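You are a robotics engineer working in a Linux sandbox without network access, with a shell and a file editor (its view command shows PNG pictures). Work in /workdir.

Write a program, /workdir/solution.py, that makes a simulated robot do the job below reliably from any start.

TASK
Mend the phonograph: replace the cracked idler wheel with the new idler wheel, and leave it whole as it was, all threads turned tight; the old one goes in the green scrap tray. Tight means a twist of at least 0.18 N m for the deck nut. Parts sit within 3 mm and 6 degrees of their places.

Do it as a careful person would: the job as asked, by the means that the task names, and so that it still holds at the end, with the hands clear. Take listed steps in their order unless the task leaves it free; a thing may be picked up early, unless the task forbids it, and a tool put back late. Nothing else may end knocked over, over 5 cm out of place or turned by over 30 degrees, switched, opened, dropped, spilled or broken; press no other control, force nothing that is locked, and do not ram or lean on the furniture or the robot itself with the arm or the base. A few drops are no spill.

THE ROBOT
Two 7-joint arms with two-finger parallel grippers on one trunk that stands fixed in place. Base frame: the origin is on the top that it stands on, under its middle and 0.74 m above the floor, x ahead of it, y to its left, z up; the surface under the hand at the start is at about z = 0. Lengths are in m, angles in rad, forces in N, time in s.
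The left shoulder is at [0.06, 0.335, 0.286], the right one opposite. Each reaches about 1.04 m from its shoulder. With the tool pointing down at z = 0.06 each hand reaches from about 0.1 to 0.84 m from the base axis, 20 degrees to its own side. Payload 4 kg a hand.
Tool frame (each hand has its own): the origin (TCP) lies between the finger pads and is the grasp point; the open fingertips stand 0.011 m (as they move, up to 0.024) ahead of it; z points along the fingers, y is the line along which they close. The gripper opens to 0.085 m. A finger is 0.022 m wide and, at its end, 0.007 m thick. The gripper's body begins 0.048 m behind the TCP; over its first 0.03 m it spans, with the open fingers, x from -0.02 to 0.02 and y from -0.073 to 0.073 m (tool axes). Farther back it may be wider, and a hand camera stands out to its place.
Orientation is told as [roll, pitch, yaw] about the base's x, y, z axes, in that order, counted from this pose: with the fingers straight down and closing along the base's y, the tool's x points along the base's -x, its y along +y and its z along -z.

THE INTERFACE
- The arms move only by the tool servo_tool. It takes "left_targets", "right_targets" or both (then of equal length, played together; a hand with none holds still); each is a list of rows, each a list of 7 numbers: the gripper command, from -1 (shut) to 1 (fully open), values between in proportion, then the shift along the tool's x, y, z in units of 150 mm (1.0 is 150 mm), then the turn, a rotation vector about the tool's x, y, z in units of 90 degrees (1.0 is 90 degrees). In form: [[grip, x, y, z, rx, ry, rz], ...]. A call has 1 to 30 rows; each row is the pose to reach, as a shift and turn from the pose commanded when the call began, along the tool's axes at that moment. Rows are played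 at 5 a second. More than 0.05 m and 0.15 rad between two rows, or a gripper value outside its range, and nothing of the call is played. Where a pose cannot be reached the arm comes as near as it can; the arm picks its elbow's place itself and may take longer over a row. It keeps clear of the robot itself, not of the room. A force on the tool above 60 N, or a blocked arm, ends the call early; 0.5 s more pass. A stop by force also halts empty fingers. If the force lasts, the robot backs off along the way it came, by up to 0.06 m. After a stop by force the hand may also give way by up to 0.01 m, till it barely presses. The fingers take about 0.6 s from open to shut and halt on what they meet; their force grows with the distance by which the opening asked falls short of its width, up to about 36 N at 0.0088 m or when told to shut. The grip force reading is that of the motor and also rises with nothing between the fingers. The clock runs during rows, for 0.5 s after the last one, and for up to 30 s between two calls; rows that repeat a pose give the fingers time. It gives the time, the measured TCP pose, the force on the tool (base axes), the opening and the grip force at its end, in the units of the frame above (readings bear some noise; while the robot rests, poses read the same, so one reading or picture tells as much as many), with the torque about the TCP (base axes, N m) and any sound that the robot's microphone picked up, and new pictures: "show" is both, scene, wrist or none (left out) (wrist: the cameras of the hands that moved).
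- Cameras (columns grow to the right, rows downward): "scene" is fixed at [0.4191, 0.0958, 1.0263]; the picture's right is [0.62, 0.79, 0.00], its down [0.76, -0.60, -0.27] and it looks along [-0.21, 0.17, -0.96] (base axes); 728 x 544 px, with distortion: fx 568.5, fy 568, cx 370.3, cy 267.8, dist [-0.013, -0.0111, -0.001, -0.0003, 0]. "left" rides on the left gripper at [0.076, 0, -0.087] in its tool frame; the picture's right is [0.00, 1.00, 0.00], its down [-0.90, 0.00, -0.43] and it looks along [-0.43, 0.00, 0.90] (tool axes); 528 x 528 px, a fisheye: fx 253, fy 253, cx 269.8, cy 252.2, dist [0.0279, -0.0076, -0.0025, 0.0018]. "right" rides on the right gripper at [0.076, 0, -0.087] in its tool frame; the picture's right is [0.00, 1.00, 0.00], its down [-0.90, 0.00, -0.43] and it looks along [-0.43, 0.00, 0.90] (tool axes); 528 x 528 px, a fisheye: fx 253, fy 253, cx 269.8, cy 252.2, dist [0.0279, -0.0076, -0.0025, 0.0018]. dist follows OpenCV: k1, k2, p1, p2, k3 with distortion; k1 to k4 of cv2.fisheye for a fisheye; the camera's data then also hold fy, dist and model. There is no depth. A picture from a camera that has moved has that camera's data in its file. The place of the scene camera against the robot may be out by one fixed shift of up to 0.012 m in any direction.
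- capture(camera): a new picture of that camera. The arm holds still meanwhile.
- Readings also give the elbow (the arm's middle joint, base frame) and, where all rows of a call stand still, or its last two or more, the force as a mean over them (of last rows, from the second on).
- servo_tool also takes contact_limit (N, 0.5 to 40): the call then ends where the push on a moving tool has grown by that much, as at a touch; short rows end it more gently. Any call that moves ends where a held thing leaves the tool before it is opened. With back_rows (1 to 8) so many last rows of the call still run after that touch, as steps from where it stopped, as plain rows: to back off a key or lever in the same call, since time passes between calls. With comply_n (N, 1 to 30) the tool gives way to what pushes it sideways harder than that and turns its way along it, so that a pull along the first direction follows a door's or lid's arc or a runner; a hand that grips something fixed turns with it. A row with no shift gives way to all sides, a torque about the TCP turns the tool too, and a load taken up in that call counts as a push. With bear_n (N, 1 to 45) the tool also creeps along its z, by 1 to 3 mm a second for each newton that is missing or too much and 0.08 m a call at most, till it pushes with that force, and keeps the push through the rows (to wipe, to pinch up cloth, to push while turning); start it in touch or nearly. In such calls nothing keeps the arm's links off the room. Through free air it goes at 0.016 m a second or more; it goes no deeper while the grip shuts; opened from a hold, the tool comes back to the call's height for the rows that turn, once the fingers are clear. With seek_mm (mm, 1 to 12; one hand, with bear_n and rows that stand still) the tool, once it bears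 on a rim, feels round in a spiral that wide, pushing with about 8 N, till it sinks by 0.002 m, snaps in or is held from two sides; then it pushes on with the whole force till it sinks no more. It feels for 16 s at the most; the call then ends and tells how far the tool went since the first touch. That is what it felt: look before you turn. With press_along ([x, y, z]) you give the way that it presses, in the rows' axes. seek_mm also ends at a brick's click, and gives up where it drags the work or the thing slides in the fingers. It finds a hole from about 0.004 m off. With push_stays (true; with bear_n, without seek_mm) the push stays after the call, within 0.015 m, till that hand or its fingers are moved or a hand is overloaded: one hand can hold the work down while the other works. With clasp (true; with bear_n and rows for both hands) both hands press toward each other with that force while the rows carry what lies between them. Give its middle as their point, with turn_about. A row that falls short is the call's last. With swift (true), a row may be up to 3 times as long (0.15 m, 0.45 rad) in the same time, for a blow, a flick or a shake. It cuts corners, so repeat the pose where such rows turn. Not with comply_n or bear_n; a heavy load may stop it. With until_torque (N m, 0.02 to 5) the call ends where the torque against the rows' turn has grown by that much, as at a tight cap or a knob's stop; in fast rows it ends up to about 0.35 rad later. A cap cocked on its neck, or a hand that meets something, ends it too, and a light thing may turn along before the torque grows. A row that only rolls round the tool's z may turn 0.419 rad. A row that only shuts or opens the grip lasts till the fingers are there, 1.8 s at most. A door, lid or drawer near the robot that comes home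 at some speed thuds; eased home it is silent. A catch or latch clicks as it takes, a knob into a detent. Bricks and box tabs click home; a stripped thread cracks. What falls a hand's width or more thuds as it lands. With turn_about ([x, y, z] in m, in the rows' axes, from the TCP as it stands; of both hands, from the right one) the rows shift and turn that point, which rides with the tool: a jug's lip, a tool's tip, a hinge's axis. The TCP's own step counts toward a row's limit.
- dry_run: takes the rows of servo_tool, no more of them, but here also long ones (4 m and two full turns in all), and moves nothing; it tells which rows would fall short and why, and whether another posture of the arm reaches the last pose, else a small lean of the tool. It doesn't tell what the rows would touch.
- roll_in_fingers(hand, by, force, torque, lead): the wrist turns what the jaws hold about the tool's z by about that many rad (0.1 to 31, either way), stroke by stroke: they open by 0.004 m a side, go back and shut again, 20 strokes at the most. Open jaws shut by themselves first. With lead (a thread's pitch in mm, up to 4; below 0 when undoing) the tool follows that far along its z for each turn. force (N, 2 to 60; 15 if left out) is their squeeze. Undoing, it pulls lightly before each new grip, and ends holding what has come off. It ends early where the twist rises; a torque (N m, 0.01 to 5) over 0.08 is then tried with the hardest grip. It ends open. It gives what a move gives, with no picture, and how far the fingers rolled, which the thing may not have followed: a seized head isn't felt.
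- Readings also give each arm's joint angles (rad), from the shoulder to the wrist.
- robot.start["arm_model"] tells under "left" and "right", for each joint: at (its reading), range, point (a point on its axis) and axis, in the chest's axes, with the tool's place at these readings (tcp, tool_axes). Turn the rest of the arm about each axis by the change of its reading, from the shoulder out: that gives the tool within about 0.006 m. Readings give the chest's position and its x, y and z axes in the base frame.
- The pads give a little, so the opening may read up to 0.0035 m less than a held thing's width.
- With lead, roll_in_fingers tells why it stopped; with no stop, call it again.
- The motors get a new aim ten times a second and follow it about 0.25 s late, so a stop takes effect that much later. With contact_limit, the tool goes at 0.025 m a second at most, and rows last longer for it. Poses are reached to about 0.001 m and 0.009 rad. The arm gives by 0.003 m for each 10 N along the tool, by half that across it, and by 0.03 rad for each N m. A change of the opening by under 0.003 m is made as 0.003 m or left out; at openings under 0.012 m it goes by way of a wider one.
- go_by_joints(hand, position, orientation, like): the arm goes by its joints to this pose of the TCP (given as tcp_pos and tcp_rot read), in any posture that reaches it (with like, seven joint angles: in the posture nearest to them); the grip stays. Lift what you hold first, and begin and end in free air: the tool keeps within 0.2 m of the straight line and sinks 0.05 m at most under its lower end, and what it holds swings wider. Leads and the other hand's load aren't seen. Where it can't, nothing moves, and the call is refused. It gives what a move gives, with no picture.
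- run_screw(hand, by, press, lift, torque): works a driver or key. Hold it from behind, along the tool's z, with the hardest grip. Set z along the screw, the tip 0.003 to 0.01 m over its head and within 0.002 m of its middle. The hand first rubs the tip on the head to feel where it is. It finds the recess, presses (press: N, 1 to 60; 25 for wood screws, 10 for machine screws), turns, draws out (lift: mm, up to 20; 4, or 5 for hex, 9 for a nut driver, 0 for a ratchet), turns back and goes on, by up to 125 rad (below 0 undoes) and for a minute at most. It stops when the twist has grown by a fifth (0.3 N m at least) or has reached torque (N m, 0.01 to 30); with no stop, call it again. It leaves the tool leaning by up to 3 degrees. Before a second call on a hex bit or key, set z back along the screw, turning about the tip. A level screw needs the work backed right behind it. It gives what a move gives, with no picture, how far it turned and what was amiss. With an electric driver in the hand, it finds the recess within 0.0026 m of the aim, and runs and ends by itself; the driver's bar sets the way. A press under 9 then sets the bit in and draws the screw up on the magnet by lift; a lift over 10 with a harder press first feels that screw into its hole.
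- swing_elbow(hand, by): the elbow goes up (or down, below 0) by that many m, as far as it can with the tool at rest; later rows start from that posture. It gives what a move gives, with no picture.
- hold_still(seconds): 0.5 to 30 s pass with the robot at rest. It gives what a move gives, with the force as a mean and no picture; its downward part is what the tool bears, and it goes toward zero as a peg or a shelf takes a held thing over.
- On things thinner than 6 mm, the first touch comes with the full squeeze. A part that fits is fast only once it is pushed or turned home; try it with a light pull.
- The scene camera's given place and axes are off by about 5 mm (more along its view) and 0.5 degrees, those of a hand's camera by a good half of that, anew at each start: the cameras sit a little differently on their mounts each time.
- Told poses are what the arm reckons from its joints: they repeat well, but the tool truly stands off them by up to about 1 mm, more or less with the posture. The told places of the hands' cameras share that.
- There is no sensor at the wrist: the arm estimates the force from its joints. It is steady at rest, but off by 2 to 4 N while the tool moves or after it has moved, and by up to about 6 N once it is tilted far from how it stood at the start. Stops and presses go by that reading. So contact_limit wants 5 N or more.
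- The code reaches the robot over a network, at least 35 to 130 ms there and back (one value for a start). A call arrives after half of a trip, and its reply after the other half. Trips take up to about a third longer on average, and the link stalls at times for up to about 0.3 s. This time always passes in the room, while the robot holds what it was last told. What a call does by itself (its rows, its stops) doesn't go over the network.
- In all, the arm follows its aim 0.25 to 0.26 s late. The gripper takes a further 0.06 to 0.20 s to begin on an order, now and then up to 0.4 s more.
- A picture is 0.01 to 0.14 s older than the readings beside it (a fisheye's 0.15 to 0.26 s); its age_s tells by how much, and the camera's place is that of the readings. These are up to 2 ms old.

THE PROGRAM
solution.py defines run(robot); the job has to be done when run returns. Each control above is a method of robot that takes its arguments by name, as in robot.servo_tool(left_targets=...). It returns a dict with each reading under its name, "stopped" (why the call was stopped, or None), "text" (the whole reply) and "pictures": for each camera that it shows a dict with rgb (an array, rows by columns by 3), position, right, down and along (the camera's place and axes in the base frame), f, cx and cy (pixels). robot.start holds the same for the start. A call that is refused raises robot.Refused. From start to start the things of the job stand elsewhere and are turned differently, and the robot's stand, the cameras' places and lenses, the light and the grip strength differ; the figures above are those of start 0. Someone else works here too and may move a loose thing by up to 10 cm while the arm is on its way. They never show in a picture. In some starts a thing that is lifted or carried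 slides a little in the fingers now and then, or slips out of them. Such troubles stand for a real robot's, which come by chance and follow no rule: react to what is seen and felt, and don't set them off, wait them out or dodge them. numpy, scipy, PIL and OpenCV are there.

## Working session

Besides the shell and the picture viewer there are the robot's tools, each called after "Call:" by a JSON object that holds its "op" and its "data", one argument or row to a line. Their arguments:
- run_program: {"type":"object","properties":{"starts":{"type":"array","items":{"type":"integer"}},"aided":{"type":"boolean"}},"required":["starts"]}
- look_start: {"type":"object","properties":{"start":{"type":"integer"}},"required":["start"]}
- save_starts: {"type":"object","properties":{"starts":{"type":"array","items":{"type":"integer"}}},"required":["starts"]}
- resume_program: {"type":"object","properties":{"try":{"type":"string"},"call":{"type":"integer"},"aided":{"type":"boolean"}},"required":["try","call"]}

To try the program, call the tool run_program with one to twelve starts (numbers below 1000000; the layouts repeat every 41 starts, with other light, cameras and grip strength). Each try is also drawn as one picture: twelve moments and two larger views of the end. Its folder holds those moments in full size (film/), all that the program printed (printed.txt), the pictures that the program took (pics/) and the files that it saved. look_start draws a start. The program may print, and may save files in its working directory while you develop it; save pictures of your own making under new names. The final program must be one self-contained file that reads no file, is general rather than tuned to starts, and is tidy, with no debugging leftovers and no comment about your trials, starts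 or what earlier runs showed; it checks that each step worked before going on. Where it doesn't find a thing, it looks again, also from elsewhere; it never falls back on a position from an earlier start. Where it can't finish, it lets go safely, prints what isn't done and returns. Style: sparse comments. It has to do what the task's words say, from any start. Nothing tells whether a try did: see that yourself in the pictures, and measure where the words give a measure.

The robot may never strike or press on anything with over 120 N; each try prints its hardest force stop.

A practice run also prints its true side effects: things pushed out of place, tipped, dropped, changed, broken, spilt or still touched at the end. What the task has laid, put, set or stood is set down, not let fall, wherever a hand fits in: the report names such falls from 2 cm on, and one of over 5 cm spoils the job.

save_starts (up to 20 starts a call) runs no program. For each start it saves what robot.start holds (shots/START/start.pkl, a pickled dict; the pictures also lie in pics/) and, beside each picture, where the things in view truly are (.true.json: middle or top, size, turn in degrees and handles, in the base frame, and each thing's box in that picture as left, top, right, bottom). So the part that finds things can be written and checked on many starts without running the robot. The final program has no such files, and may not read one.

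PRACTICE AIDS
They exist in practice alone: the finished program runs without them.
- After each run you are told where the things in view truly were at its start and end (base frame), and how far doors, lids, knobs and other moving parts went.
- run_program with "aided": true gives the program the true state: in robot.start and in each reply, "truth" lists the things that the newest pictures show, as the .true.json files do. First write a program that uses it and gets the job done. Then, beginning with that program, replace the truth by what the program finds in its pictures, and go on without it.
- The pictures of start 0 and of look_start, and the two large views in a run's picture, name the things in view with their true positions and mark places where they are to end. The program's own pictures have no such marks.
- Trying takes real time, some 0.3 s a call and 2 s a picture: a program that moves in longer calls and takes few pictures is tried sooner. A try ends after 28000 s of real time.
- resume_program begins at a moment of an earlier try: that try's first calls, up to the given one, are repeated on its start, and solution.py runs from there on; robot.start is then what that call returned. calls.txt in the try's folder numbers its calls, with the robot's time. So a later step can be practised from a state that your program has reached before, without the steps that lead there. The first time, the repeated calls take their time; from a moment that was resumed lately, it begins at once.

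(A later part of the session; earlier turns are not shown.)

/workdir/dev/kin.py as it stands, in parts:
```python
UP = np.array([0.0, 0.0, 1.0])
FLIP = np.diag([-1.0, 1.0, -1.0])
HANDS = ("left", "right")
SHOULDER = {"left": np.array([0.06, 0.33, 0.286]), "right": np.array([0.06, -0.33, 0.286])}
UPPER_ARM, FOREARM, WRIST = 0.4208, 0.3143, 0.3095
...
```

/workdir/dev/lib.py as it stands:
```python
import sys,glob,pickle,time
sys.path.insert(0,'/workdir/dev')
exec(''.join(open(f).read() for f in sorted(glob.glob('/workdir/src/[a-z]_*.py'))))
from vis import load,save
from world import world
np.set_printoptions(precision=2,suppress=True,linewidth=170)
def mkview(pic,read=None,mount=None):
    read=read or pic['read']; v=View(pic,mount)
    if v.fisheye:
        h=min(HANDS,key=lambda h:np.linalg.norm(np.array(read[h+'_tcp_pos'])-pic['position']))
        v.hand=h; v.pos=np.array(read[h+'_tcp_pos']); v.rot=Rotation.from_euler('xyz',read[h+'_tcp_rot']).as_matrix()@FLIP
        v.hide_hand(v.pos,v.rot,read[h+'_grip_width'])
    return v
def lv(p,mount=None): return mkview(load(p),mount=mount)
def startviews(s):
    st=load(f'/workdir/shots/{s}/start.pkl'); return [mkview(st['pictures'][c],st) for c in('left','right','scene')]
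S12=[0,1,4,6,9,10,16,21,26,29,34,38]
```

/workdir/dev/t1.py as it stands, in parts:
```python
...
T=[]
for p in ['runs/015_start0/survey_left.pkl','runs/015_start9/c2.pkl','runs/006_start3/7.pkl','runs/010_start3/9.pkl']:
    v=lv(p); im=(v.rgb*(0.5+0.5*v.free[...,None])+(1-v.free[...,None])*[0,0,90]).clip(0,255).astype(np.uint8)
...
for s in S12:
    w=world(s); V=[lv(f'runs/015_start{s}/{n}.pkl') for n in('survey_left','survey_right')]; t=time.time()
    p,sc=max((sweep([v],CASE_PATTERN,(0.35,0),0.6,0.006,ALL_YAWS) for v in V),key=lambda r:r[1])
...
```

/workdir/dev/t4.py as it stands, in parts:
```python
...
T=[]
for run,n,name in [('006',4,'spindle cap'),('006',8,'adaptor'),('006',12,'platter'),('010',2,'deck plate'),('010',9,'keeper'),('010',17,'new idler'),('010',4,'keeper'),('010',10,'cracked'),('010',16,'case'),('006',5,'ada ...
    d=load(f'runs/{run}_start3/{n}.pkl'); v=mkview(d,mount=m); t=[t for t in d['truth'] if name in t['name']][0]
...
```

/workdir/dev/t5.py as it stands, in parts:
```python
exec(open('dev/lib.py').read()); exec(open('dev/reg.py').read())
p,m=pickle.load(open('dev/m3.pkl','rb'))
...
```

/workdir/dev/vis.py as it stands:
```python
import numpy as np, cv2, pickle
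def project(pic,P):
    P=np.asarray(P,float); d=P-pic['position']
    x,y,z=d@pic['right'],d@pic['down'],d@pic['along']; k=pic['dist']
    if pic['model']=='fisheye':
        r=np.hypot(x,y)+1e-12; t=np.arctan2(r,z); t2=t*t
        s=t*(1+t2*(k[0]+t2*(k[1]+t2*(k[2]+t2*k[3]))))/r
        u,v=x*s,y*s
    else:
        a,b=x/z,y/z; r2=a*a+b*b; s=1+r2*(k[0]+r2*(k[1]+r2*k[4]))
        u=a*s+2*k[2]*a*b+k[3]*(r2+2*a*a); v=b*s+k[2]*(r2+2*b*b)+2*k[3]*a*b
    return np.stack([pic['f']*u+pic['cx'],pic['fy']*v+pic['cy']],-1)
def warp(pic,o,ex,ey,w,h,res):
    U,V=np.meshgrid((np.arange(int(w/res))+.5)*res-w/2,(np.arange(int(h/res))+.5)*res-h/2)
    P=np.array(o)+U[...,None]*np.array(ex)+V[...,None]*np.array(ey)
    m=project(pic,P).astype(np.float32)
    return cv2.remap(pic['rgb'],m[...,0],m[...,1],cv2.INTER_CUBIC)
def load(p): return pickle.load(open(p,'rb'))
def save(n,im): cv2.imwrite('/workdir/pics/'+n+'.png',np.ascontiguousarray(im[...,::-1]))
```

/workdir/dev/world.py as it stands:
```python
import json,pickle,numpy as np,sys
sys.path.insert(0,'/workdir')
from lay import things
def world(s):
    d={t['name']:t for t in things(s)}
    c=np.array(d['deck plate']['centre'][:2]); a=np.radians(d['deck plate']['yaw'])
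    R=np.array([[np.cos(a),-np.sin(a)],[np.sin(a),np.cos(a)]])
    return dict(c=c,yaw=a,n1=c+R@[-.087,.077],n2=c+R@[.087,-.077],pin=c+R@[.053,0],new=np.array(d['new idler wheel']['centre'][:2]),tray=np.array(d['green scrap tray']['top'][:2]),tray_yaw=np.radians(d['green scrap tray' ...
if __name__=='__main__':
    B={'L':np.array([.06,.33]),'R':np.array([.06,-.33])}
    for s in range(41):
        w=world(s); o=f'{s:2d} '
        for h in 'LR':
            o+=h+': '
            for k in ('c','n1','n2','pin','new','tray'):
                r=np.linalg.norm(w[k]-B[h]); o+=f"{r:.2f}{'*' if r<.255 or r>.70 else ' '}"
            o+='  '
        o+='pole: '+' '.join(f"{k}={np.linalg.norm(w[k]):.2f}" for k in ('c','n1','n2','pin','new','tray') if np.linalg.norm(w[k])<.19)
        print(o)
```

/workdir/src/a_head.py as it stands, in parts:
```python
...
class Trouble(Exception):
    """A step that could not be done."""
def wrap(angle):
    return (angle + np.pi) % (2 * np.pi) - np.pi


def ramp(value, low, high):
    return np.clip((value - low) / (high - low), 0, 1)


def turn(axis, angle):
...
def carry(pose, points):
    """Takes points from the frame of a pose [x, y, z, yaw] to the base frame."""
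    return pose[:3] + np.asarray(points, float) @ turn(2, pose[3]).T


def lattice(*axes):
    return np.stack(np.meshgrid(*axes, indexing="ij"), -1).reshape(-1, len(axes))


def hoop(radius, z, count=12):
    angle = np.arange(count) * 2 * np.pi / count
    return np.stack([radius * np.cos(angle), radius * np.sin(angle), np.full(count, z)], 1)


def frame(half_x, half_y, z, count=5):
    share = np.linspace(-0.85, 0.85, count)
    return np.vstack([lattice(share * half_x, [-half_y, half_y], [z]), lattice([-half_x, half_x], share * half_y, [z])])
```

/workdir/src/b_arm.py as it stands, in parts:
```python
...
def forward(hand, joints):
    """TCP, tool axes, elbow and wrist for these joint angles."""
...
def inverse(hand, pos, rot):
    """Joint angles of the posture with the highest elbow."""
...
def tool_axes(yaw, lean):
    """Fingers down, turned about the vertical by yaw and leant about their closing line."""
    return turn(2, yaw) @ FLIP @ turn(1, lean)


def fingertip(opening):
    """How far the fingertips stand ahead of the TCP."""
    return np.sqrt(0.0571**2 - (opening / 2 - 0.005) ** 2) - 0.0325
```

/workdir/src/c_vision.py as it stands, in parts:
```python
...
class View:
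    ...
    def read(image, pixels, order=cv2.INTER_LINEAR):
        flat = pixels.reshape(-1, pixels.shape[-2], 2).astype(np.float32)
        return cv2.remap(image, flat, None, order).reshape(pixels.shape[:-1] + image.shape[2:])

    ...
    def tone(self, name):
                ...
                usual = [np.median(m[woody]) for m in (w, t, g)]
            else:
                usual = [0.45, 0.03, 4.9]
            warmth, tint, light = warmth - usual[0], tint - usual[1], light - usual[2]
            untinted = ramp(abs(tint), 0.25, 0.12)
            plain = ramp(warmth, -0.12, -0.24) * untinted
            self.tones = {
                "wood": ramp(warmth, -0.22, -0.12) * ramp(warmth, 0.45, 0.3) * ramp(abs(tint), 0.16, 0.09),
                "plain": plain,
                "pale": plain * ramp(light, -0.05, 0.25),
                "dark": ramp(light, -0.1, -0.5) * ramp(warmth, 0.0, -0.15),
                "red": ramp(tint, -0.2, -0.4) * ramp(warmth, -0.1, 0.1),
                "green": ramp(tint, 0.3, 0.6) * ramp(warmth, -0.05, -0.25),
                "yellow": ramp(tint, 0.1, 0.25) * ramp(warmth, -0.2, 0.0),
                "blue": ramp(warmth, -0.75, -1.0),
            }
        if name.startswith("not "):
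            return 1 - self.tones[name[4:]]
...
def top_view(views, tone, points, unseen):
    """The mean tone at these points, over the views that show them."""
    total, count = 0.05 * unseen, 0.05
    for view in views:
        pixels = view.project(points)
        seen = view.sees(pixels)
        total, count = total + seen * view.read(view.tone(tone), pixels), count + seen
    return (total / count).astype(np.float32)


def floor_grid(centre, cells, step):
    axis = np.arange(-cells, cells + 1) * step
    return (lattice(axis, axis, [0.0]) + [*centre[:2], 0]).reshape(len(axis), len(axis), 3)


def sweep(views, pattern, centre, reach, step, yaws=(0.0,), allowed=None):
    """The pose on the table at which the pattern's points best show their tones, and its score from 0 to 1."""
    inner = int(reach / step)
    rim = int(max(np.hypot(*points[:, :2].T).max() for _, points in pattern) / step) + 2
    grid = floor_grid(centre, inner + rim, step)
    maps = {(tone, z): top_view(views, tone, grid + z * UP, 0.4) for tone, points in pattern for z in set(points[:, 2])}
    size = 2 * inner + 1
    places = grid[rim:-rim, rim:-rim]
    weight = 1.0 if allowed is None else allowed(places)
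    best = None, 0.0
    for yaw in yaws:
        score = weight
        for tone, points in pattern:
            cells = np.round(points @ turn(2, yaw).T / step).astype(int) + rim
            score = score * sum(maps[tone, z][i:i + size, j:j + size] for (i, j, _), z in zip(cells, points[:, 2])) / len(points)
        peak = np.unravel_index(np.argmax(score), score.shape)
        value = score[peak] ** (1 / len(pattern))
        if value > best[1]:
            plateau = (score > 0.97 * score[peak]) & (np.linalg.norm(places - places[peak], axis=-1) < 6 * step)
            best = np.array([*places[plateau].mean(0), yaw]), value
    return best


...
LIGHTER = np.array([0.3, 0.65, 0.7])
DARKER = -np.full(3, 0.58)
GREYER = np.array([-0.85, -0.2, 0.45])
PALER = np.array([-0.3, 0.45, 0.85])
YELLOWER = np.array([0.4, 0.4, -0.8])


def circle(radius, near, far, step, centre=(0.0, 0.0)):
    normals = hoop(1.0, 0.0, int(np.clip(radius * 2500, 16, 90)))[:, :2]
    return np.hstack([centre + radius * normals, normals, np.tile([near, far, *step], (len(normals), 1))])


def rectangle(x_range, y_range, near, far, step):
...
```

```bash
cd /workdir && for r in 011 012 013 014; do echo == $r; grep -v "^   *[0-9]* \[" runs/${r}_start3/printed.txt | grep -v "wig\|trial" | sed -E 's/\[[-0-9., ]*\] F/F/; s/ gf [0-9.]*//' | cut -c1-210 | tail -n 34; done | head -150
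```

```text
== 011
seek 720.0 [0.3642, 0.1505, 0.0594] F [-2.6, -1.1, 0.8] T [0.09, -0.17, 0.08] w 0.0155 stopped in row 3 (left hand): it sank and bears again, or is held from
   >> the left tool went since the first touch: [-0.0017, -0.0026, -0.0246]
down 721.3 [0.3642, 0.1505, 0.0594] F [-1.9, -1.5, 0.5] T [0.1, -0.12, 0.07] w 0.0155 stopped in row 2 (left hand): the force on the tool changed by as much
KEEPER
at 730.7 [0.4507, -0.0093, 0.0268] F [-1.6, -1.0, -0.1] T [0.05, -0.21, 0.16] w 0.0317 
shut 731.9 [0.4506, -0.0094, 0.0267] F [-1.6, -1.0, -0.1] T [0.06, -0.2, 0.17] w 0.0 
lift 732.8 [0.4512, -0.0097, 0.0317] F [-1.1, -0.6, -1.1] T [0.07, -0.14, -0.17] w 0.0 
up 734.0 [0.4503, -0.0102, 0.1499] F [-0.7, -0.7, 0.5] T [0.06, -0.04, -0.06] w 0.0 
press 766.4 [0.3651, 0.152, 0.0737] F [-0.5, 0.7, 6.4] T [-0.12, 0.18, -0.02] w 0.0 
press 767.4 [0.3651, 0.152, 0.0737] F [-1.5, 1.3, 11.6] T [-0.08, 0.2, -0.02] w 0.0 
press 768.3 [0.3651, 0.152, 0.0737] F [-2.5, 2.1, 16.8] T [-0.08, 0.23, -0.02] w 0.0 
press 769.3 [0.3651, 0.152, 0.0736] F [-3.4, 2.7, 22.0] T [-0.07, 0.25, -0.02] w 0.0 
press 770.2 [0.3651, 0.152, 0.0736] F [-4.4, 3.3, 27.3] T [-0.05, 0.27, -0.03] w 0.0 
== 012
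KEEPER
at 780.5 [0.5051, 0.0202, 0.0269] F [-0.1, 0.0, 1.0] T [0.03, 0.03, -0.01] w 0.0287 
shut 781.6 [0.5052, 0.0205, 0.0278] F [0.1, 0.1, 0.3] T [-0.01, 0.06, -0.1] w 0.0158 
lift 782.6 [0.5053, 0.0202, 0.0327] F [-0.8, 0.0, 0.1] T [0.0, -0.12, -0.23] w 0.0158 
up 783.9 [0.5059, 0.0202, 0.1496] F [-1.1, -0.2, -0.2] T [0.05, -0.23, -0.13] w 0.0158 
press 808.4 [0.3654, 0.1511, 0.0723] F [-1.3, 0.7, 8.9] T [0.06, -0.01, 0.06] w 0.0158 
press 809.4 [0.3655, 0.1511, 0.0722] F [-0.6, 0.9, 11.1] T [0.05, -0.02, 0.05] w 0.0158 
press 810.3 [0.3657, 0.1511, 0.072] F [-1.4, 1.5, 16.1] T [0.06, 0.03, 0.07] w 0.0158 
press 811.3 [0.3654, 0.1516, 0.0711] F [-3.0, 2.0, 20.0] T [0.16, -0.03, 0.01] w 0.0158 
   >> heard: snap
press 812.2 [0.3654, 0.1516, 0.071] F [-3.3, 2.0, 24.0] T [0.14, -0.04, 0.02] w 0.0158 
DECK
shut 823.9 [0.734, 0.104, 0.0421] F [-0.9, 0.2, -0.9] T [-0.15, -0.16, 0.09] w 0.0363 
down 831.0 [0.6799, 0.0003, 0.0333] F [-1.0, 0.6, -1.7] T [-0.5, -0.34, 0.07] w 0.0356 stopped in row 19 (left hand): the force on the tool changed by as muc
at 840.1 [0.6815, 0.0012, 0.0296] F [-0.7, -0.5, 0.2] T [0.05, -0.08, 0.09] w 0.0505 
shut 841.8 [0.6819, 0.0009, 0.03] F [-0.4, -0.7, 0.1] T [-0.01, -0.07, 0.05] w 0.0356 
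lift 843.2 [0.6814, 0.0012, 0.0398] F [0.0, 1.0, -1.6] T [-0.22, -0.08, -0.17] w 0.0356 
up 844.5 [0.682, 0.0, 0.1447] F [-0.3, 0.1, -0.8] T [-0.04, -0.01, -0.11] w 0.0356 
mid 871.4 [0.4175, 0.1605, 0.1013] F [-0.1, -0.5, 2.1] T [-0.14, -0.14, 0.01] w 0.0347 
3 [-0.0002 -0.0009  0.0165]
   874.1 [0.4168, 0.1601, 0.1015] F [-0.6, 0.7, -2.1] T [-0.16, 0.0, -0.08] w 0.0347 stopped in row 2 (left hand): the force on the tool changed by as much
1.5 [ 0.     -0.001   0.0165]
   877.3 [0.417, 0.16, 0.1015] F [-1.3, 0.5, -2.4] T [-0.07, -0.24, 0.0] w 0.0347 stopped in row 3 (left hand): the force on the tool changed by as much
0.8 [-0.0001 -0.001   0.0166]
   880.2 [0.4169, 0.16, 0.1016] F [-0.3, 0.4, -0.5] T [-0.11, -0.03, -0.19] w 0.0347 stopped in row 3 (left hand): the force on the tool changed by as much
0 [ 0.0004 -0.0008  0.0166]
   883.1 [0.4174, 0.1602, 0.1016] F [-0.4, -0.4, 0.0] T [0.03, -0.15, -0.14] w 0.0347 stopped in row 3 (left hand): the force on the tool changed by as much
== 013
   907.5 [0.4172, 0.161, 0.1007] F [-1.3, -0.1, 0.0] T [-0.16, -0.33, -0.14] w 0.0069 stopped in row 4 (left hand): the force on the tool changed by as much
NUT
at 917.4 [0.3699, 0.3392, 0.0281] F [-1.4, -0.2, -0.1] T [-0.05, -0.22, 0.03] w 0.0399 
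shut 918.5 [0.37, 0.3392, 0.028] F [-1.3, -0.2, -0.1] T [-0.07, -0.21, 0.03] w 0.0261 
lift 919.5 [0.3699, 0.3394, 0.0327] F [-0.4, 0.0, -0.7] T [-0.09, -0.11, -0.14] w 0.0261 
up 920.6 [0.3693, 0.3383, 0.1512] F [-2.2, -0.2, -1.6] T [0.05, -0.26, -0.11] w 0.0261 
turn 951.0 [0.5156, 0.0996, 0.0921] F [-2.8, -0.5, 3.6] T [-0.1, -0.18, -0.07] w 0.0261 
[-0.101, 1.011, -1.108, 1.562, 0.965, 1.185, 1.723]
back 956.9 [0.5159, 0.0996, 0.0919] F [-0.9, 0.2, -0.6] T [0.05, -0.2, -0.01] w 0.0356 
shut 957.9 [0.5158, 0.0998, 0.092] F [-1.7, -2.6, -0.2] T [0.08, -0.26, 0.0] w 0.0251 
turn 963.0 [0.5146, 0.0995, 0.0913] F [-5.1, -2.0, 2.8] T [-0.04, -0.36, 0.04] w 0.0241 
[-0.105, 1.012, -1.108, 1.566, 0.965, 1.182, 1.728]
back 968.9 [0.5146, 0.1001, 0.0913] F [-0.6, -0.1, 0.0] T [-0.1, -0.06, 0.0] w 0.036 
shut 970.1 [0.5158, 0.0999, 0.0916] F [-1.6, -2.1, 0.3] T [-0.21, -0.14, -0.06] w 0.0257 
turn 975.9 [0.5154, 0.0997, 0.0911] F [-3.9, -2.6, 1.6] T [-0.15, -0.27, -0.08] w 0.0257 
[-0.133, 1.08, -1.216, 1.557, 1.051, 1.264, 1.676]
back 981.7 [0.5149, 0.0998, 0.0911] F [-1.1, -0.1, 0.2] T [-0.11, -0.16, -0.04] w 0.0363 
shut 982.6 [0.5155, 0.1003, 0.0912] F [-0.6, -1.1, 0.3] T [-0.08, -0.17, -0.09] w 0.0257 
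turn 988.4 [0.5147, 0.0996, 0.0906] F [-2.7, -3.5, 0.8] T [0.11, -0.23, 0.02] w 0.0257 
[-0.112, 1.033, -1.14, 1.562, 0.991, 1.208, 1.71]
back 994.2 [0.5147, 0.0998, 0.0911] F [-0.6, 0.2, -1.4] T [-0.16, -0.1, -0.06] w 0.0363 
shut 995.6 [0.5154, 0.1005, 0.0908] F [-1.7, -0.7, -0.4] T [-0.28, -0.12, -0.04] w 0.0248 
turn 1000.8 [0.5151, 0.1002, 0.09] F [-3.1, -1.5, 0.7] T [-0.15, -0.19, -0.04] w 0.0241 
[-0.136, 1.082, -1.222, 1.567, 1.063, 1.26, 1.662]
back 1006.5 [0.5158, 0.1005, 0.091] F [-1.0, 0.0, -0.1] T [-0.13, -0.15, -0.17] w 0.036 
shut 1007.6 [0.5158, 0.1008, 0.0905] F [-0.9, -0.2, 0.0] T [-0.02, -0.2, 0.01] w 0.0257 
turn 1012.8 [0.515, 0.1004, 0.0899] F [-2.5, -1.8, 1.9] T [-0.12, -0.31, -0.17] w 0.0257 
[-0.115, 1.037, -1.145, 1.566, 1.0, 1.208, 1.7]
back 1018.6 [0.515, 0.1009, 0.0905] F [-0.6, 0.5, -0.4] T [-0.08, -0.18, 0.02] w 0.0363 
shut 1019.9 [0.5158, 0.1011, 0.0903] F [-1.1, 0.6, 0.0] T [-0.04, -0.28, 0.01] w 0.0257 
turn 1025.1 [0.5153, 0.1006, 0.0897] F [-4.0, -2.0, 2.0] T [-0.23, -0.21, -0.1] w 0.0251 
[-0.133, 1.086, -1.22, 1.559, 1.059, 1.269, 1.674]
back 1031.0 [0.515, 0.1009, 0.0901] F [-0.6, -0.3, 0.1] T [-0.04, -0.12, 0.01] w 0.0363 
shut 1032.2 [0.5159, 0.1009, 0.0902] F [-1.5, 0.5, 0.7] T [-0.1, -0.08, -0.03] w 0.0248 
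== 014
more 1042.8 [0.5167, 0.0996, 0.0893] F [0.1, -1.0, -0.8] T [-0.04, 0.21, 0.35] w 0.0257 
more 1044.0 [0.5166, 0.0998, 0.0892] F [-0.4, -1.1, 0.3] T [0.13, -0.1, 0.23] w 0.0257 
more 1045.2 [0.5165, 0.0997, 0.0892] F [0.8, -0.1, 0.6] T [-0.05, -0.07, 0.34] w 0.0257 
more 1046.3 [0.5165, 0.0997, 0.0892] F [0.6, 0.2, 0.0] T [-0.17, -0.05, 0.43] w 0.0261 
more 1047.5 [0.5164, 0.0999, 0.0891] F [-0.4, 0.2, 2.2] T [-0.14, 0.37, 0.03] w 0.0261 
more 1048.6 [0.5165, 0.0995, 0.0891] F [0.7, -0.7, 0.3] T [-0.17, 0.42, 0.09] w 0.0261 
more 1049.8 [0.5164, 0.0997, 0.0891] F [-1.2, 0.7, 1.2] T [-0.04, 0.0, 0.11] w 0.0261 
more 1051.0 [0.5164, 0.0996, 0.0891] F [0.0, -0.2, 0.8] T [-0.12, 0.06, 0.15] w 0.0261 
more 1052.1 [0.5163, 0.0997, 0.089] F [-1.1, 0.4, -0.1] T [-0.06, -0.18, 0.08] w 0.0257 
more 1053.3 [0.5163, 0.0994, 0.089] F [0.6, -0.2, -0.4] T [-0.1, 0.29, 0.11] w 0.0257 
more 1054.4 [0.5163, 0.0992, 0.089] F [-2.1, 0.3, 1.4] T [0.06, 0.31, -0.07] w 0.0257 
open 1056.3 [0.5163, 0.0992, 0.0889] F [0.3, -0.3, 0.0] T [0.06, 0.04, -0.09] w 0.0363 
shut 1057.8 [0.5163, 0.0992, 0.0889] F [0.0, -0.2, 1.6] T [0.08, 0.25, -0.34] w 0.0251 
undo 1059.0 [0.5163, 0.0993, 0.0889] F [0.0, -2.9, 0.1] T [0.03, -0.2, -0.36] w 0.0251 
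undo 1060.1 [0.5164, 0.0992, 0.089] F [-0.1, -3.1, -0.3] T [-0.14, 0.24, -0.38] w 0.0257 
undo 1061.3 [0.5164, 0.0993, 0.0889] F [-1.2, -2.4, -0.5] T [-0.09, -0.33, -0.25] w 0.0257 
undo 1062.5 [0.5165, 0.0993, 0.0889] F [0.6, -0.8, -0.4] T [-0.15, -0.09, -0.07] w 0.0257 
undo 1064.4 [0.5165, 0.0993, 0.089] F [0.8, 1.0, -0.4] T [-0.34, 0.14, -0.21] w 0.0257 
undo 1065.5 [0.5166, 0.0993, 0.0891] F [0.3, 0.6, -0.9] T [0.03, -0.29, -0.2] w 0.0257 
undo 1066.7 [0.5166, 0.0993, 0.0891] F [-1.4, 0.3, -0.3] T [0.16, -0.31, -0.34] w 0.0257 
undo 1067.8 [0.5165, 0.0994, 0.0892] F [-0.2, -0.4, -0.3] T [0.06, -0.18, -0.31] w 0.0257 
undo 1069.0 [0.5166, 0.0994, 0.0892] F [-1.0, -0.9, -0.5] T [0.19, -0.25, -0.36] w 0.0257 
undo 1070.2 [0.5166, 0.0994, 0.0893] F [0.9, -0.6, -0.2] T [-0.05, 0.18, -0.1] w 0.0257 
rif 1088.6 [0.5162, 0.1012, 0.0885] F [0.5, 0.6, -0.4] T [-0.14, 0.12, -0.08] w 0.038 the twist at the wrist rose to the torque asked for
   >> fingers rolled: 1.239 | strokes: 3 | stopped: the twist at the wrist rose to the torque asked for
shut 1090.2 [0.5162, 0.1012, 0.0885] F [1.2, 0.9, -0.3] T [-0.17, -0.1, -0.04] w 0.0241 
undo 1091.3 [0.5162, 0.1011, 0.0885] F [0.9, -0.8, -0.9] T [0.07, 0.15, -0.25] w 0.0241 
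undo 1092.5 [0.5162, 0.101, 0.0885] F [0.1, -0.3, 0.1] T [0.03, -0.3, -0.37] w 0.0241 
undo 1093.7 [0.5162, 0.1009, 0.0885] F [-1.1, -0.6, 0.8] T [-0.1, 0.18, -0.49] w 0.0244 
undo 1094.8 [0.5161, 0.101, 0.0884] F [0.8, 0.2, -0.2] T [-0.22, -0.04, -0.35] w 0.0244 
undo 1096.0 [0.5161, 0.1009, 0.0884] F [0.0, 0.3, 0.1] T [-0.2, -0.14, -0.27] w 0.0244 
undo 1097.1 [0.5161, 0.1009, 0.0884] F [0.0, 0.5, 0.5] T [-0.2, -0.12, -0.22] w 0.0244 
undo 1098.3 [0.5161, 0.1009, 0.0884] F [0.3, 1.1, -0.3] T [-0.24, -0.02, -0.19] w 0.0244 
undo 1099.7 [0.516, 0.101, 0.0883] F [-1.2, 0.5, 0.0] T [0.05, -0.42, -0.3] w 0.0244 
```

```bash
cd /workdir && python3 - <<'E'
s=open('src/c_vision.py').read()
s=s.replace('''YELLOWER = np.array([0.4, 0.4, -0.8])
''','''YELLOWER = np.array([0.4, 0.4, -0.8])
REDDER = np.array([0.5, -0.8, -0.3])
''')
s=s.replace('''    weight = 1.0 if allowed is None else allowed(places)
    best = None, 0.0
    for yaw in yaws:
        score = weight
''','''    best = None, 0.0
    for yaw in yaws:
        score = 1.0 if allowed is None else allowed(places, yaw)
''')
s=s.replace('''                "plain": plain,
''','''                "table": ramp(warmth, -0.15, -0.07) * ramp(warmth, 0.4, 0.25) * ramp(abs(tint), 0.16, 0.09),
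                "plain": plain,
''')
s=s.replace('''        total, count = total + seen * view.read(view.tone(tone), pixels), count + seen
''','''        total, count = total + seen * view.read(view.tone(tone), pixels), count + seen
''')
open('src/c_vision.py','w').write(s)
E
cat > src/d_things.py <<'E'
# ---------------------------------------------------------------- the things
# The case's frame lies on the table under the spindle, with x toward the tonearm.

HIDDEN = np.nan
ORIGIN = np.zeros(4)
ALL_YAWS = np.radians(np.arange(-180, 180, 4))
STUDS = [(-0.087, 0.077), (0.087, -0.077)]
PIN = (0.053, 0.0)
TRAY_FLOOR = 0.004
PITCH, THREAD = 0.001, 0.006
STUD_HEIGHT = 0.0165


def sheet(across, up):
    """Points on the leaflet's sloping page; up runs from 0 at its foot to 1 at its top."""
    return np.array([[x, -0.0965 + 0.16 * s, round(0.265 * s, 3)] for x, s in lattice(across, up)])


CASE_PATTERN = [
    ("red", lattice([0.113, 0.12, 0.153], np.linspace(-0.09, 0.09, 7), [0.055])),
    ("plain", lattice(np.linspace(-0.085, 0.075, 5), np.linspace(-0.075, 0.075, 4), [0.06])),
    ("not plain", frame(0.116, 0.106, 0.06)),
    ("not red", lattice([0.175], np.linspace(-0.09, 0.09, 5), [0.0])),
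]
TRAY_PATTERN = [("green", frame(0.044, 0.044, 0.02)), ("not green", frame(0.058, 0.058, 0.02))]
LEAFLET_PATTERN = [
    ("pale", sheet([-0.2, 0.2], [0.04, 0.25, 0.5, 0.75, 0.96])),
    ("plain", sheet(np.linspace(-0.18, 0.18, 7), [0.04, 0.96])),
    ("not wood", sheet(np.linspace(-0.16, 0.16, 5), [0.25, 0.5, 0.75])),
    ("not plain", np.vstack([sheet([-0.23, 0.23], [0.25, 0.5, 0.75, 0.96]), sheet(np.linspace(-0.18, 0.18, 5), [-0.05, 1.06])])),
]
CASE_OUTSIDE = rectangle((-0.11, 0.16), (-0.1, 0.1), 0.0, 0.053, REDDER)
CASE_INSIDE = rectangle((-0.0986, 0.0986), (-0.0888, 0.0888), 0.055, 0.0212, LIGHTER)


@dataclass(eq=False)
class Part:
    name: str
    seat: tuple             # its foot in the case's frame
    radius: float
    slab: float             # height of its widest piece
    height: float
    width: float            # across the place where it is gripped
    hold: float             # the fingertips above its foot
    entry: float            # height above the seat at which it meets its pin
    edges: np.ndarray       # those that show where it lies loose
    seated_edges: np.ndarray
    pattern: list
    fastening: str = "none"
    half: tuple = (0.0, 0.0)
    pose: np.ndarray = None
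    seated: bool = True
    berth: np.ndarray = None
    undone: float = 0.0
    failed: list = field(default_factory=list)

    @property
    def is_plate(self):
        return self.half[0] > 0

    @property
    def opening(self):
        return self.width + 0.014

    def outline(self):
        return frame(*self.half, 0.0, 9) * 1.04 if self.is_plate else hoop(self.radius, 0.0, 20)


def make_parts():
    none = np.zeros((0, 9))
    cap = circle(0.0144, 0.0, 0.0122, GREYER)
    ring = np.vstack([circle(0.019, 0.0, 0.016, YELLOWER), circle(0.0123, 0.016, 0.016, DARKER)])
    mat = circle(0.0808, 0.0158, 0.0158, DARKER)
    platter = np.vstack([mat, circle(0.0121, 0.034, 0.034, LIGHTER), circle(0.0038, 0.034, 0.034, DARKER)])
    nut = np.vstack([circle(0.0123, 0.0048, 0.015, YELLOWER), circle(0.0031, 0.015, 0.015, DARKER)])
    plate = rectangle((-0.105, 0.105), (-0.095, 0.095), 0.0, 0.004, LIGHTER)
    deck = np.vstack([plate, circle(0.0046, 0.0175, 0.0175, DARKER)])
    keeper = circle(0.0078, 0.0, 0.01, PALER)
    disc = circle(0.0168, 0.0068, 0.0068, LIGHTER)
    hub = np.vstack([disc, circle(0.0078, 0.0068, 0.018, YELLOWER), circle(0.0032, 0.018, 0.018, DARKER)])

    def spot(tone, radius, z, clear):
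        return [(tone, hoop(radius, z)), ("wood", hoop(clear, 0.0))]

    wheel = dict(seat=(*PIN, 0.025), radius=0.024, slab=0.007, height=0.018, width=0.0156, hold=0.0095, entry=0.0246,
                 seated_edges=disc)
    parts = [
        Part("spindle cap", (0, 0, 0.096), 0.0145, 0.015, 0.015, 0.0284, 0.002, 0.0095, cap, none,
             spot("plain", 0.009, 0.008, 0.028), "snap"),
        Part("adaptor ring", (0, 0, 0.078), 0.019, 0.016, 0.016, 0.0373, 0.003, 0.018, ring,
             circle(0.019, 0.0, HIDDEN, YELLOWER), spot("yellow", 0.016, 0.016, 0.036)),
        Part("platter", (0, 0, 0.062), 0.085, 0.016, 0.034, 0.0238, 0.018, 0.0435, platter, mat,
             spot("plain", 0.072, 0.016, 0.102)),
        *(Part(name, (*stud, 0.059), 0.013, 0.015, 0.015, 0.025, 0.003, 0.012, nut, nut,
               spot("yellow", 0.008, 0.012, 0.026), "thread") for name, stud in zip(("rear nut", "front nut"), STUDS)),
        Part("deck plate", (0, 0, 0.055), 0.0, 0.004, 0.018, 0.0352, 0.006, 0.0505, deck, plate,
             [("not wood", frame(0.097, 0.087, 0.004)), ("pale", hoop(0.05, 0.004)), ("wood", frame(0.114, 0.104, 0.004))],
             half=(0.105, 0.095)),
        Part("keeper cap", (*PIN, 0.0435), 0.008, 0.01, 0.01, 0.0158, 0.002, 0.006, keeper, none,
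             spot("pale", 0.004, 0.009, 0.017), "snap"),
        Part("old wheel", edges=hub, **wheel,
             pattern=[("pale", hoop(0.013, 0.007)), ("yellow", hoop(0.005, 0.014)), ("not plain", hoop(0.021, 0.007))]),
        Part("new wheel", edges=np.vstack([hub, circle(0.0238, 0.0, 0.007, GREYER)]), seated=False, **wheel,
             pattern=[("dark", hoop(0.0205, 0.007)), ("pale", hoop(0.013, 0.007)), ("yellow", hoop(0.003, 0.012)),
                      ("wood", hoop(0.036, 0.0))]),
    ]
    return {part.name: part for part in parts}


E
cat > src/e_bench.py <<'E'
# ---------------------------------------------------------------- room to move
# A solid is a box (middle, axes, half sides) whose plan is rounded outward by a radius.

CARRY_HEIGHT = 0.122
PADS = 24
MAP_STEP, MAP_CELLS = 0.01, 60


def block(pose, x, y, z, radius=0.0):
    low, high = np.transpose([x, y, z])
    return carry(pose, (low + high) / 2), turn(2, pose[3]), (high - low) / 2, radius


def post(pose, centre, radius, top):
    return block(pose, [centre[0]] * 2, [centre[1]] * 2, (0, top), radius)


def part_solids(part, pose):
    x, y = part.half
    return [block(pose, (-x, x), (-y, y), (0, part.slab), part.radius), post(pose, (0, 0), part.width / 2, part.height)]


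ROBOT_SOLIDS = [
    post(ORIGIN, (0, 0), 0.055, 0.06),
    block(ORIGIN, (-0.1, 0.076), (-0.027, 0.027), (0.06, 0.103), 0.003),
    (np.array([-0.11, 0, 0.5]), turn(1, -0.264), np.array([0, 0, 0.42]), 0.03),
    *(post(ORIGIN, SHOULDER[hand], 0.06, 0.33) for hand in HANDS),
]


def gaps(points, solids):
    """The distance from each point to the nearest solid, up to 0.1."""
    flat = points.reshape(-1, 3)
    low, high = flat.min(0), flat.max(0)
    nearest = np.full(len(flat), 0.1)
    for middle, axes, half, radius in solids:
        extent = abs(axes) @ half + radius + 0.1
        if np.any(middle + extent < low) or np.any(middle - extent > high):
            continue
        x, y, z = (abs((flat - middle) @ axes) - half).T
        plan = np.hypot(np.maximum(x, 0), np.maximum(y, 0)) + np.minimum(np.maximum(x, y), 0) - radius
        distance = np.hypot(np.maximum(plan, 0), np.maximum(z, 0)) + np.minimum(np.maximum(plan, z), 0)
        nearest = np.minimum(nearest, distance)
    return nearest.reshape(points.shape[:-1])


def hand_balls(opening):
    """Balls (x, y, z, radius) in the tool's frame that cover the hand; the first PADS are the finger pads."""
    tip, y = fingertip(opening), opening / 2
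    pad = lattice([-0.007, 0, 0.007], [y + 0.004], tip - np.array([0.004, 0.012, 0.02, 0.028]), [0.004])
    finger = np.vstack([
        lattice([-0.006, 0.006], [y + 0.008], [tip - 0.035], [0.008]),
        lattice([-0.006, 0.006], [y + 0.016], [tip - 0.043], [0.009]),
        lattice([-0.007, 0.007], [y + 0.023], [tip - 0.053], [0.011]),
        lattice([-0.006, 0.006], [y / 2 + 0.038], [tip - 0.072], [0.014]),
        [[0, y / 2, -0.04, 0.02], [0, 0.054, -0.07, 0.018], [0, 0.054, -0.09, 0.018], [0.056, 0.028, -0.145, 0.022]],
    ])
    body = [[0, 0, -0.08, 0.036], [-0.03, 0, -0.095, 0.025], [0.05, 0, -0.11, 0.02], [0.082, 0, -0.1, 0.023],
            *([0, 0, z, 0.046] for z in np.linspace(-0.115, -WRIST, 6))]
    return np.vstack([pad, pad * [1, -1, 1, 1], finger, finger * [1, -1, 1, 1], body])


def strain(joints):
    """A cost for a posture: small where it is easy, infinite where it is out of reach."""
    azimuth, _, _, bend, _, pitch, twist = np.moveaxis(abs(joints), -1, 0)
    able = (azimuth < 2.4) & (bend > 0.33) & (bend < 2.46) & (pitch > 0.15) & (pitch < 1.97) & (twist < 2.45)
    cost = 0.15 * twist**2 + 2 * ramp(twist, 1.8, 2.45) + ramp(bend, 0.7, 0.33) + ramp(bend, 2.3, 2.46)
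    return np.where(able, cost, np.inf)


def bearing(hand, pos):
    d = np.asarray(pos)[..., :2] - SHOULDER[hand][:2]
    return np.arctan2(d[..., 1], d[..., 0]), np.linalg.norm(d, axis=-1)


def yaw_for(hand, pos, twist):
    """The tool's yaw at which the last joint stands at this twist from its middle."""
    return bearing(hand, pos)[0] - np.pi - twist


def twist_for(hand, pos, yaw):
    return wrap(yaw_for(hand, pos, yaw))


def grasp_pose(part, foot, yaw, lean):
    """The tool's place and axes when it holds the part whose foot is here."""
    rot = tool_axes(yaw, lean)
    height = part.hold + 0.004 + 0.011 * abs(np.sin(lean))
    return foot[..., :3] + np.multiply.outer(height, UP) - (fingertip(part.width) - 0.004) * rot[..., 2], rot


class Bench:
    """What is known of the table and the things on it."""

    def __init__(self):
        self.parts = make_parts()
        self.case = self.tray = self.leaflet = None
        self.bins = []
        self.map_centre = self.room = None

    def seat_of(self, part):
        return np.array([*carry(self.case, part.seat), self.case[3]])

    def pose_of(self, part):
        return self.seat_of(part) if part.seated else part.pose

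    def case_edges(self):
        deck, platter = self.parts["deck plate"], self.parts["platter"]
        shown = [CASE_OUTSIDE] if deck.seated else [CASE_OUTSIDE, CASE_INSIDE]
        for part in self.parts.values():
            covered = part.seat[2] < deck.seat[2] and deck.seated or part.fastening == "thread" and not platter.seated
            if part.seated and not covered:
                shown.append(part.seated_edges + [*part.seat[:2], 0, 0, part.seat[2], part.seat[2], 0, 0, 0])
        return np.vstack(shown)

    def solids(self, hand=None, without=()):
        found = ROBOT_SOLIDS + self.bins + [post(ORIGIN, SHOULDER[other], 0.075, 0.8) for other in HANDS if hand and other != hand]
        case = self.case
        if case is not None:
            found += [block(case, x, y, (0, top)) for x, y, top in [
                ((-0.11, 0.16), (-0.1, 0.1), 0.021), ((-0.11, -0.098), (-0.1, 0.1), 0.055), ((0.098, 0.16), (-0.1, 0.1), 0.055),
                ((-0.11, 0.16), (-0.1, -0.088), 0.055), ((-0.11, 0.16), (0.088, 0.1), 0.055), ((0.02, 0.07), (-0.113, -0.1), 0.04),
                ((0.123, 0.148), (-0.055, 0.04), 0.096), ((0.12, 0.15), (0.04, 0.11), 0.106)]]
            found += [post(case, (0, 0), 0.028, 0.04), post(case, (0, 0), 0.0035, 0.1055), post(case, (0.081, 0), 0.004, 0.04)]
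            found += [post(case, stud, 0.003, 0.071) for stud in STUDS]
            for part in self.parts.values():
                if part not in without and self.pose_of(part) is not None:
                    found += part_solids(part, self.pose_of(part))
        if self.tray is not None:
            for side in (-0.047, 0.047):
                found += [block(self.tray, (-0.05, 0.05), (side, side), (0, 0.022), 0.003),
                          block(self.tray, (side, side), (-0.05, 0.05), (0, 0.022), 0.003)]
        if self.leaflet is not None:
            page = turn(2, self.leaflet[3]) @ turn(0, -np.arctan2(0.16, 0.265))
            found += [(carry(self.leaflet, [0, -0.0165, 0.1325]), page, np.array([0.21, 0.001, 0.168]), 0.014),
                      block(self.leaflet, (-0.21, 0.21), (0.0, 0.1), (0, 0.15), 0.014)]
        return found

    def room_at(self, points):
        """How far these points lie inside the table's bare top."""
        cells = (points[..., :2] - self.map_centre) / MAP_STEP + MAP_CELLS
        return ndimage.map_coordinates(self.room, np.moveaxis(cells, -1, 0), order=1)

    def chart(self, views):
        """Maps the table's bare top and the bins."""
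        self.map_centre = self.case[:2].copy()
        grid = floor_grid(self.map_centre, 2 * MAP_CELLS, MAP_STEP / 2)
        bare = cv2.medianBlur(top_view(views, "table", grid, 0.0), 5)[::2, ::2] > 0.55
        bare[gaps(grid[::2, ::2] + 0.01 * UP, self.solids()) < 0.05] = True
        self.room = ndimage.distance_transform_edt(np.pad(bare, 1))[1:-1, 1:-1] * MAP_STEP
        self.bins = []
        for tone in ("blue", "yellow"):
            seen = np.minimum(*(top_view(views, tone, grid + z * UP, 0.0) for z in (0.0, 0.06))) > 0.5
            labels, count = ndimage.label(ndimage.binary_opening(seen, iterations=3))
            for label in range(1, count + 1):
                (x, y), size, angle = cv2.minAreaRect(grid[labels == label][:, :2].astype(np.float32))
                if min(size) > 0.05:
                    self.bins.append((np.array([x, y, 0.07]), turn(2, np.radians(angle)), np.array([*size, 0.14]) / 2, 0.03))


def clearance(hand, pos, rot, opening, solids, load=None):
    """For each pose: the posture's cost, and the room round the pads and round the rest of the arm and its load."""
    joints = inverse(hand, pos, rot)
    _, _, elbow, wrist = forward(hand, joints)
    balls = hand_balls(opening)
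    if load is not None:
        balls = np.vstack([balls, np.c_[load, np.zeros(len(load))]])
    points = pos[..., None, :] + balls[:, :3] @ np.swapaxes(rot, -1, -2)
    links = [wrist + share * (elbow - wrist) for share in (0.25, 0.5, 0.75, 1.0)]
    points = np.concatenate([points, np.stack(links, -2)], -2)
    room = np.minimum(gaps(points, solids), points[..., 2] + 0.002) - np.r_[balls[:, 3], [0.055] * len(links)]
    return strain(joints), room[..., :PADS].min(-1), room[..., PADS:].min(-1)


E
cat > src/f_plan.py <<'E'
# ---------------------------------------------------------------- choosing grips, places and ways

LEANS = np.radians([0, -4, 4, -8, 8, -13, 13, -18, 18, -24, 24])
GRIP_TURNS = np.radians(np.arange(0, 360, 15))
STROKE_STEP = np.pi / 16


@dataclass
class Plan:
    hand: str
    lean: float
    turn: float             # the tool's yaw less the part's
    target: np.ndarray      # the part's pose when it has been moved
    goal: str


def grip_cost(hand, part, foot, yaw, lean, solids, opening=None):
    """What it costs to hold the part at this foot and to lift it straight up from there."""
    pos, rot = grasp_pose(part, foot, yaw, lean)
    lift = np.maximum(CARRY_HEIGHT - foot[..., 2], 0.03)
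    cost = np.zeros(pos.shape[:-1])
    for share in (0.0, 0.25, 0.55, 1.0):
        posture, pads, body = clearance(hand, pos + np.multiply.outer(share * lift, UP), rot, opening or part.opening, solids)
        cost = np.maximum(cost, np.where((pads > 0) & (body > 0.003), posture + 1.5 * ramp(body, 0.016, 0.003), np.inf))
    for failed_hand, failed_pos, failed_rot in part.failed:
        alike = (np.linalg.norm(pos - failed_pos, axis=-1) < 0.03) & (np.sum(rot * failed_rot, (-1, -2)) > 2.85)
        cost += 4.0 * alike * (failed_hand == hand)
    return cost


def stroke_range(bench, hand, nut, lean):
    """The yaws between which the hand can turn this nut, and what that costs."""
    seat = bench.seat_of(nut)
    yaws = yaw_for(hand, seat, np.arange(10, -11, -1) * STROKE_STEP)
    costs = grip_cost(hand, nut, seat, yaws, lean + 0 * yaws, bench.solids(hand, [nut]), nut.width + 0.009)
    best = None, None, np.inf
    for steps in (16, 12, 8, 4):
        for first in range(len(yaws) - steps):
            span = costs[first:first + steps + 1]
            cost = (span.max() + span.mean()) / 2 + 16 / steps - 1
            if cost < best[2]:
                best = yaws[first], yaws[first + steps], cost
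    return best


def site_costs(bench, hand, part, pose, at_seat, without=()):
    """The cost of each lean and each turn of the grip for the part at this pose."""
    lean, grip_turn = np.meshgrid(LEANS, GRIP_TURNS, indexing="ij")
    leaning = abs(lean) * (14 if at_seat else 7)
    if at_seat and part.fastening == "thread":
        return leaning + [[stroke_range(bench, hand, part, angle)[2]] for angle in LEANS]
    on_corner = np.cos(12 * grip_turn) > 0
    cost = grip_cost(hand, part, pose, pose[3] + grip_turn, lean, bench.solids(hand, [part, *without]))
    return cost + leaning + on_corner * (6.0 if part.is_plate else 0.7)


def find_berth(bench, part, hand, lean, grip_turn, twist, taker=None):
    """A free place on the table where this grip can set the part down; taker is a hand and lean that must reach it too."""
    others = [other for other in bench.parts.values() if other is not part]
    solids = bench.solids(hand, [part])
    taken = solids + [solid for other in others if other.berth is not None for solid in part_solids(other, other.berth)]
    spots = floor_grid(bench.case, 26, 0.02).reshape(-1, 3) * [1, 1, 0]
    local = (spots - bench.case[:3]) @ turn(2, bench.case[3])
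    size = max(part.radius, min(part.half))
    spots = spots[(np.linalg.norm(local, axis=1) + size < 0.55) & (local[:, 1] + size < 0.3)]
    room, gap = bench.room_at(spots) - size, np.minimum(gaps(spots + 0.004 * UP, taken), gaps(spots + 0.07 * UP, taken))
    cost = 3 * np.linalg.norm(spots - bench.case[:3], axis=1) + 1.5 * ramp(room, 0.08, 0.02) + ramp(gap - size, 0.07, 0.03)
    for user in [hand] + ([taker[0]] if taker else []):
        cost += 12 * np.maximum(abs(bearing(user, spots)[1] - 0.45) - 0.1, 0)
    cost[(room < 0.025) | (gap < min(size + 0.03, 0.099))] = np.inf
    order = np.argsort(cost)[:np.isfinite(cost).sum()]
    twists = np.arange(-8, 9) * 0.25
    for first in range(0, len(order), 12):
        chosen = order[first:first + 12]
        feet = np.repeat(spots[chosen, None], len(twists), 1)
        yaws = yaw_for(hand, feet, twists)
        total = cost[chosen, None] + 0.3 * abs(twists - twist) + grip_cost(hand, part, feet, yaws, lean + 0 * yaws, solids)
        outline = feet[..., None, :] + part.outline() @ np.swapaxes(turn(2, yaws - grip_turn), -1, -2)
        spare = np.min([gaps(outline + z * UP, taken).min(-1) for z in (0.004, 0.07, CARRY_HEIGHT)], 0)
        total += ramp(spare, 0.06, 0.025)
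        total[(spare < 0.025) | (bench.room_at(outline).min(-1) < 0.02)] = np.inf
        if taker:
            other_yaws = yaw_for(taker[0], feet, twists)
            total += grip_cost(taker[0], part, feet, other_yaws, taker[1] + 0 * yaws, bench.solids(taker[0], [part])).min(1)[:, None]
        i, j = np.unravel_index(np.argmin(total), total.shape)
        if np.isfinite(total[i, j]):
            return np.array([*feet[i, j], yaws[i, j] - grip_turn])
    return None


def goal_pose(bench, part, goal):
    return bench.seat_of(part) if goal == "seat" else bench.tray + [0, 0, TRAY_FLOOR, 0]


def choose(bench, part, goal, active, without=()):
    """Plans a move of the part to its seat, the tray or the table; by way of the table if that is easier."""
    pose = bench.pose_of(part)
    start = np.array([site_costs(bench, hand, part, pose, part.seated, without) + 1.2 * (hand != active) for hand in HANDS])
    taker = None
    if goal != "table":
        target = goal_pose(bench, part, goal)
        end = np.array([site_costs(bench, hand, part, target, goal == "seat") for hand in HANDS])
        turned = (np.inf if part.is_plate else 0.6 * (goal == "seat" and "wheel" not in part.name)) * np.ones((len(GRIP_TURNS),) * 2)
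        np.fill_diagonal(turned, 0)
        direct = start[..., None] + end[..., None, :] + turned
        if direct.min() < start.min() + end.min() + 3.5:
            h, lean, i, j = np.unravel_index(np.argmin(direct), direct.shape)
            return Plan(HANDS[h], LEANS[lean], GRIP_TURNS[i], target + [0, 0, 0, GRIP_TURNS[j] - GRIP_TURNS[i]], goal)
        if not np.isfinite(end.min()):
            raise Trouble(f"no hand can bring the {part.name} to the {goal}")
        h, lean, _ = np.unravel_index(np.argmin(end), end.shape)
        taker = HANDS[h], LEANS[lean]
    for index in np.argsort(start.min(2), axis=None):
        h, lean = np.unravel_index(index, start.shape[:2])
        if np.isfinite(start[h, lean].min()):
            grip_turn = GRIP_TURNS[np.argmin(start[h, lean])]
            twist = 0.0 if part.seated and part.fastening == "thread" else twist_for(HANDS[h], pose, pose[3] + grip_turn)
            berth = find_berth(bench, part, HANDS[h], LEANS[lean], grip_turn, twist, taker)
            if berth is not None:
                return Plan(HANDS[h], LEANS[lean], grip_turn, berth, "table")
    raise Trouble(f"no hand can take the {part.name} and set it down")


def stance(rot):
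    """The yaw and the lean of a tool whose fingers close along a level line."""
    yaw = np.arctan2(-rot[0, 1], rot[1, 1])
    m = FLIP @ turn(2, -yaw) @ rot
    return yaw, np.arctan2(m[0, 2], m[2, 2])


def route(hand, start, end, opening, solids, load=None):
    """Poses that lead up, across and down from one pose to another, round the arm's own foot and clear of the solids."""
    ends = np.array([[*bearing(hand, pos), twist_for(hand, pos, stance(rot)[0]), stance(rot)[1]] for pos, rot in (start, end)])
    lowest = max(fingertip(opening), -np.min(load @ start[1][2]) if load is not None else 0) + CARRY_HEIGHT
    best = None, -np.inf
    for extra, bulge, upright in lattice([0, 0.04, 0.1, 0.17], [0, 0.5, 1], [0, 1] if load is None else [0]):
        share = np.linspace(0, 1, 101)[:, None]
        arch = np.sin(np.pi * share[:, 0])
        azimuth, radius, twist, lean = (ends[0] + share * (ends[1] - ends[0])).T
        radius = radius + bulge * arch**0.6 * (0.42 - radius)
        heights = [max(pos[2], lowest + extra) for pos, _ in (start, end)]
        pos = np.c_[SHOULDER[hand][:2] + radius[:, None] * np.c_[np.cos(azimuth), np.sin(azimuth)], np.linspace(*heights, 101)]
        rot = tool_axes(azimuth - np.pi - twist, lean * (1 - upright * arch))
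        posture, pads, body = clearance(hand, pos[::2], rot[::2], opening, solids, load)
        merit = min(pads.min(), body.min(), 0.02) - 0.02 * extra - 0.001 * (bulge + upright)
        if np.isfinite(posture[2:-2]).all() and min(pads.min(), body.min()) > 0.001 and merit > best[1]:
            best = (pos, rot), merit
        if best[1] > 0.0195 - 0.02 * extra:
            break
    if best[0] is None:
        return None
    pos, rot = best[0]
    turns = Rotation.from_matrix(np.swapaxes(rot[:-1], 1, 2) @ rot[1:]).magnitude()
    effort = np.r_[0, np.cumsum(np.maximum(np.linalg.norm(np.diff(pos, axis=0), axis=1) / 0.035, turns / 0.115))]
    picks = np.searchsorted(effort, np.linspace(0, effort[-1], int(effort[-1]) + 2)[1:] - 1e-9)
    top, over = (pos[0], rot[0]), (pos[-1], rot[-1])
    return line(start, top) + [top] + [(pos[i], rot[i]) for i in picks] + [over] + line(over, end)


def line(start, end, step=0.035, turn_step=0.12):
    spin = Rotation.from_matrix(start[1].T @ end[1]).as_rotvec()
    count = int(np.ceil(max(np.linalg.norm(end[0] - start[0]) / step, np.linalg.norm(spin) / turn_step, 1)))
    return [(start[0] + share * (end[0] - start[0]), start[1] @ Rotation.from_rotvec(share * spin).as_matrix())
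            for share in np.arange(1, count + 1) / count]


E
cat > dev/t6.py <<'E'
exec(open('dev/lib.py').read())
T=[]
for s in S12:
    w=world(s); b=Bench(); b.case=np.r_[w['c'],0,w['yaw']]; b.tray=np.r_[w['tray'],0,w['tray_yaw']]; b.parts['new wheel'].pose=np.r_[w['new'],0,0]
    V=[lv(f'runs/015_start{s}/{n}.pkl') for n in('survey_left','survey_right','c0','c1','c3','c4')]+startviews(s)[:2]
    def faces(places,yaw):
        d=b.case[:2]-places[...,:2]; return (d@[np.sin(yaw),-np.cos(yaw)]>0.15)
    b.leaflet,sc=sweep(V,LEAFLET_PATTERN,b.case,.65,.008,ALL_YAWS,faces)
    if w['leaf']: print(s,(b.leaflet[:2]-w['leaf']['centre'][:2])*1e3,np.degrees(wrap(b.leaflet[3]-np.radians(w['leaf']['yaw']))).round(),round(sc,2))
    else: print(s,'?',b.leaflet,sc)
    b.chart(V); g=floor_grid(b.case,180,.01/3)
    tv=top_view(V,'table',g,0); im=np.stack([tv*160,tv*160,tv*160],-1); im[...,1]+=90*(b.room_at(g)>.025); im[gaps(g+.01*UP,b.solids())<0]=(255,0,0); im[gaps(g+.2*UP,b.solids())<0]=(255,0,255)
    im=np.ascontiguousarray(im[::-1,::-1].astype(np.uint8)); cv2.putText(im,str(s),(5,25),0,0.8,(0,255,255),2); T.append(im)
save('a',np.vstack([np.hstack(T[i*4:i*4+4]) for i in range(3)]))
E
python3 dev/t6.py
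```

```text
0 ? [ 0.58 -0.29  0.   -1.61] 0.73879594
1 ? [ 0.72 -0.12  0.   -0.84] 0.7358889
4 [-4. -2.] -2.0 0.9
6 [-4.  4.] -1.0 0.9
9 [-9.  4.] 2.0 0.88
10 [ 0. -3.] 0.0 0.93
16 [-1.  0.] 1.0 0.7
21 ? [ 0.57 -0.5   0.   -1.61] 0.7444561
26 [ 4. -5.] 1.0 0.86
29 [-6. -4.] -1.0 0.94
34 [1. 1.] 2.0 0.93
38 ? [ 0.4   0.33  0.   -0.21] 0.732406
```

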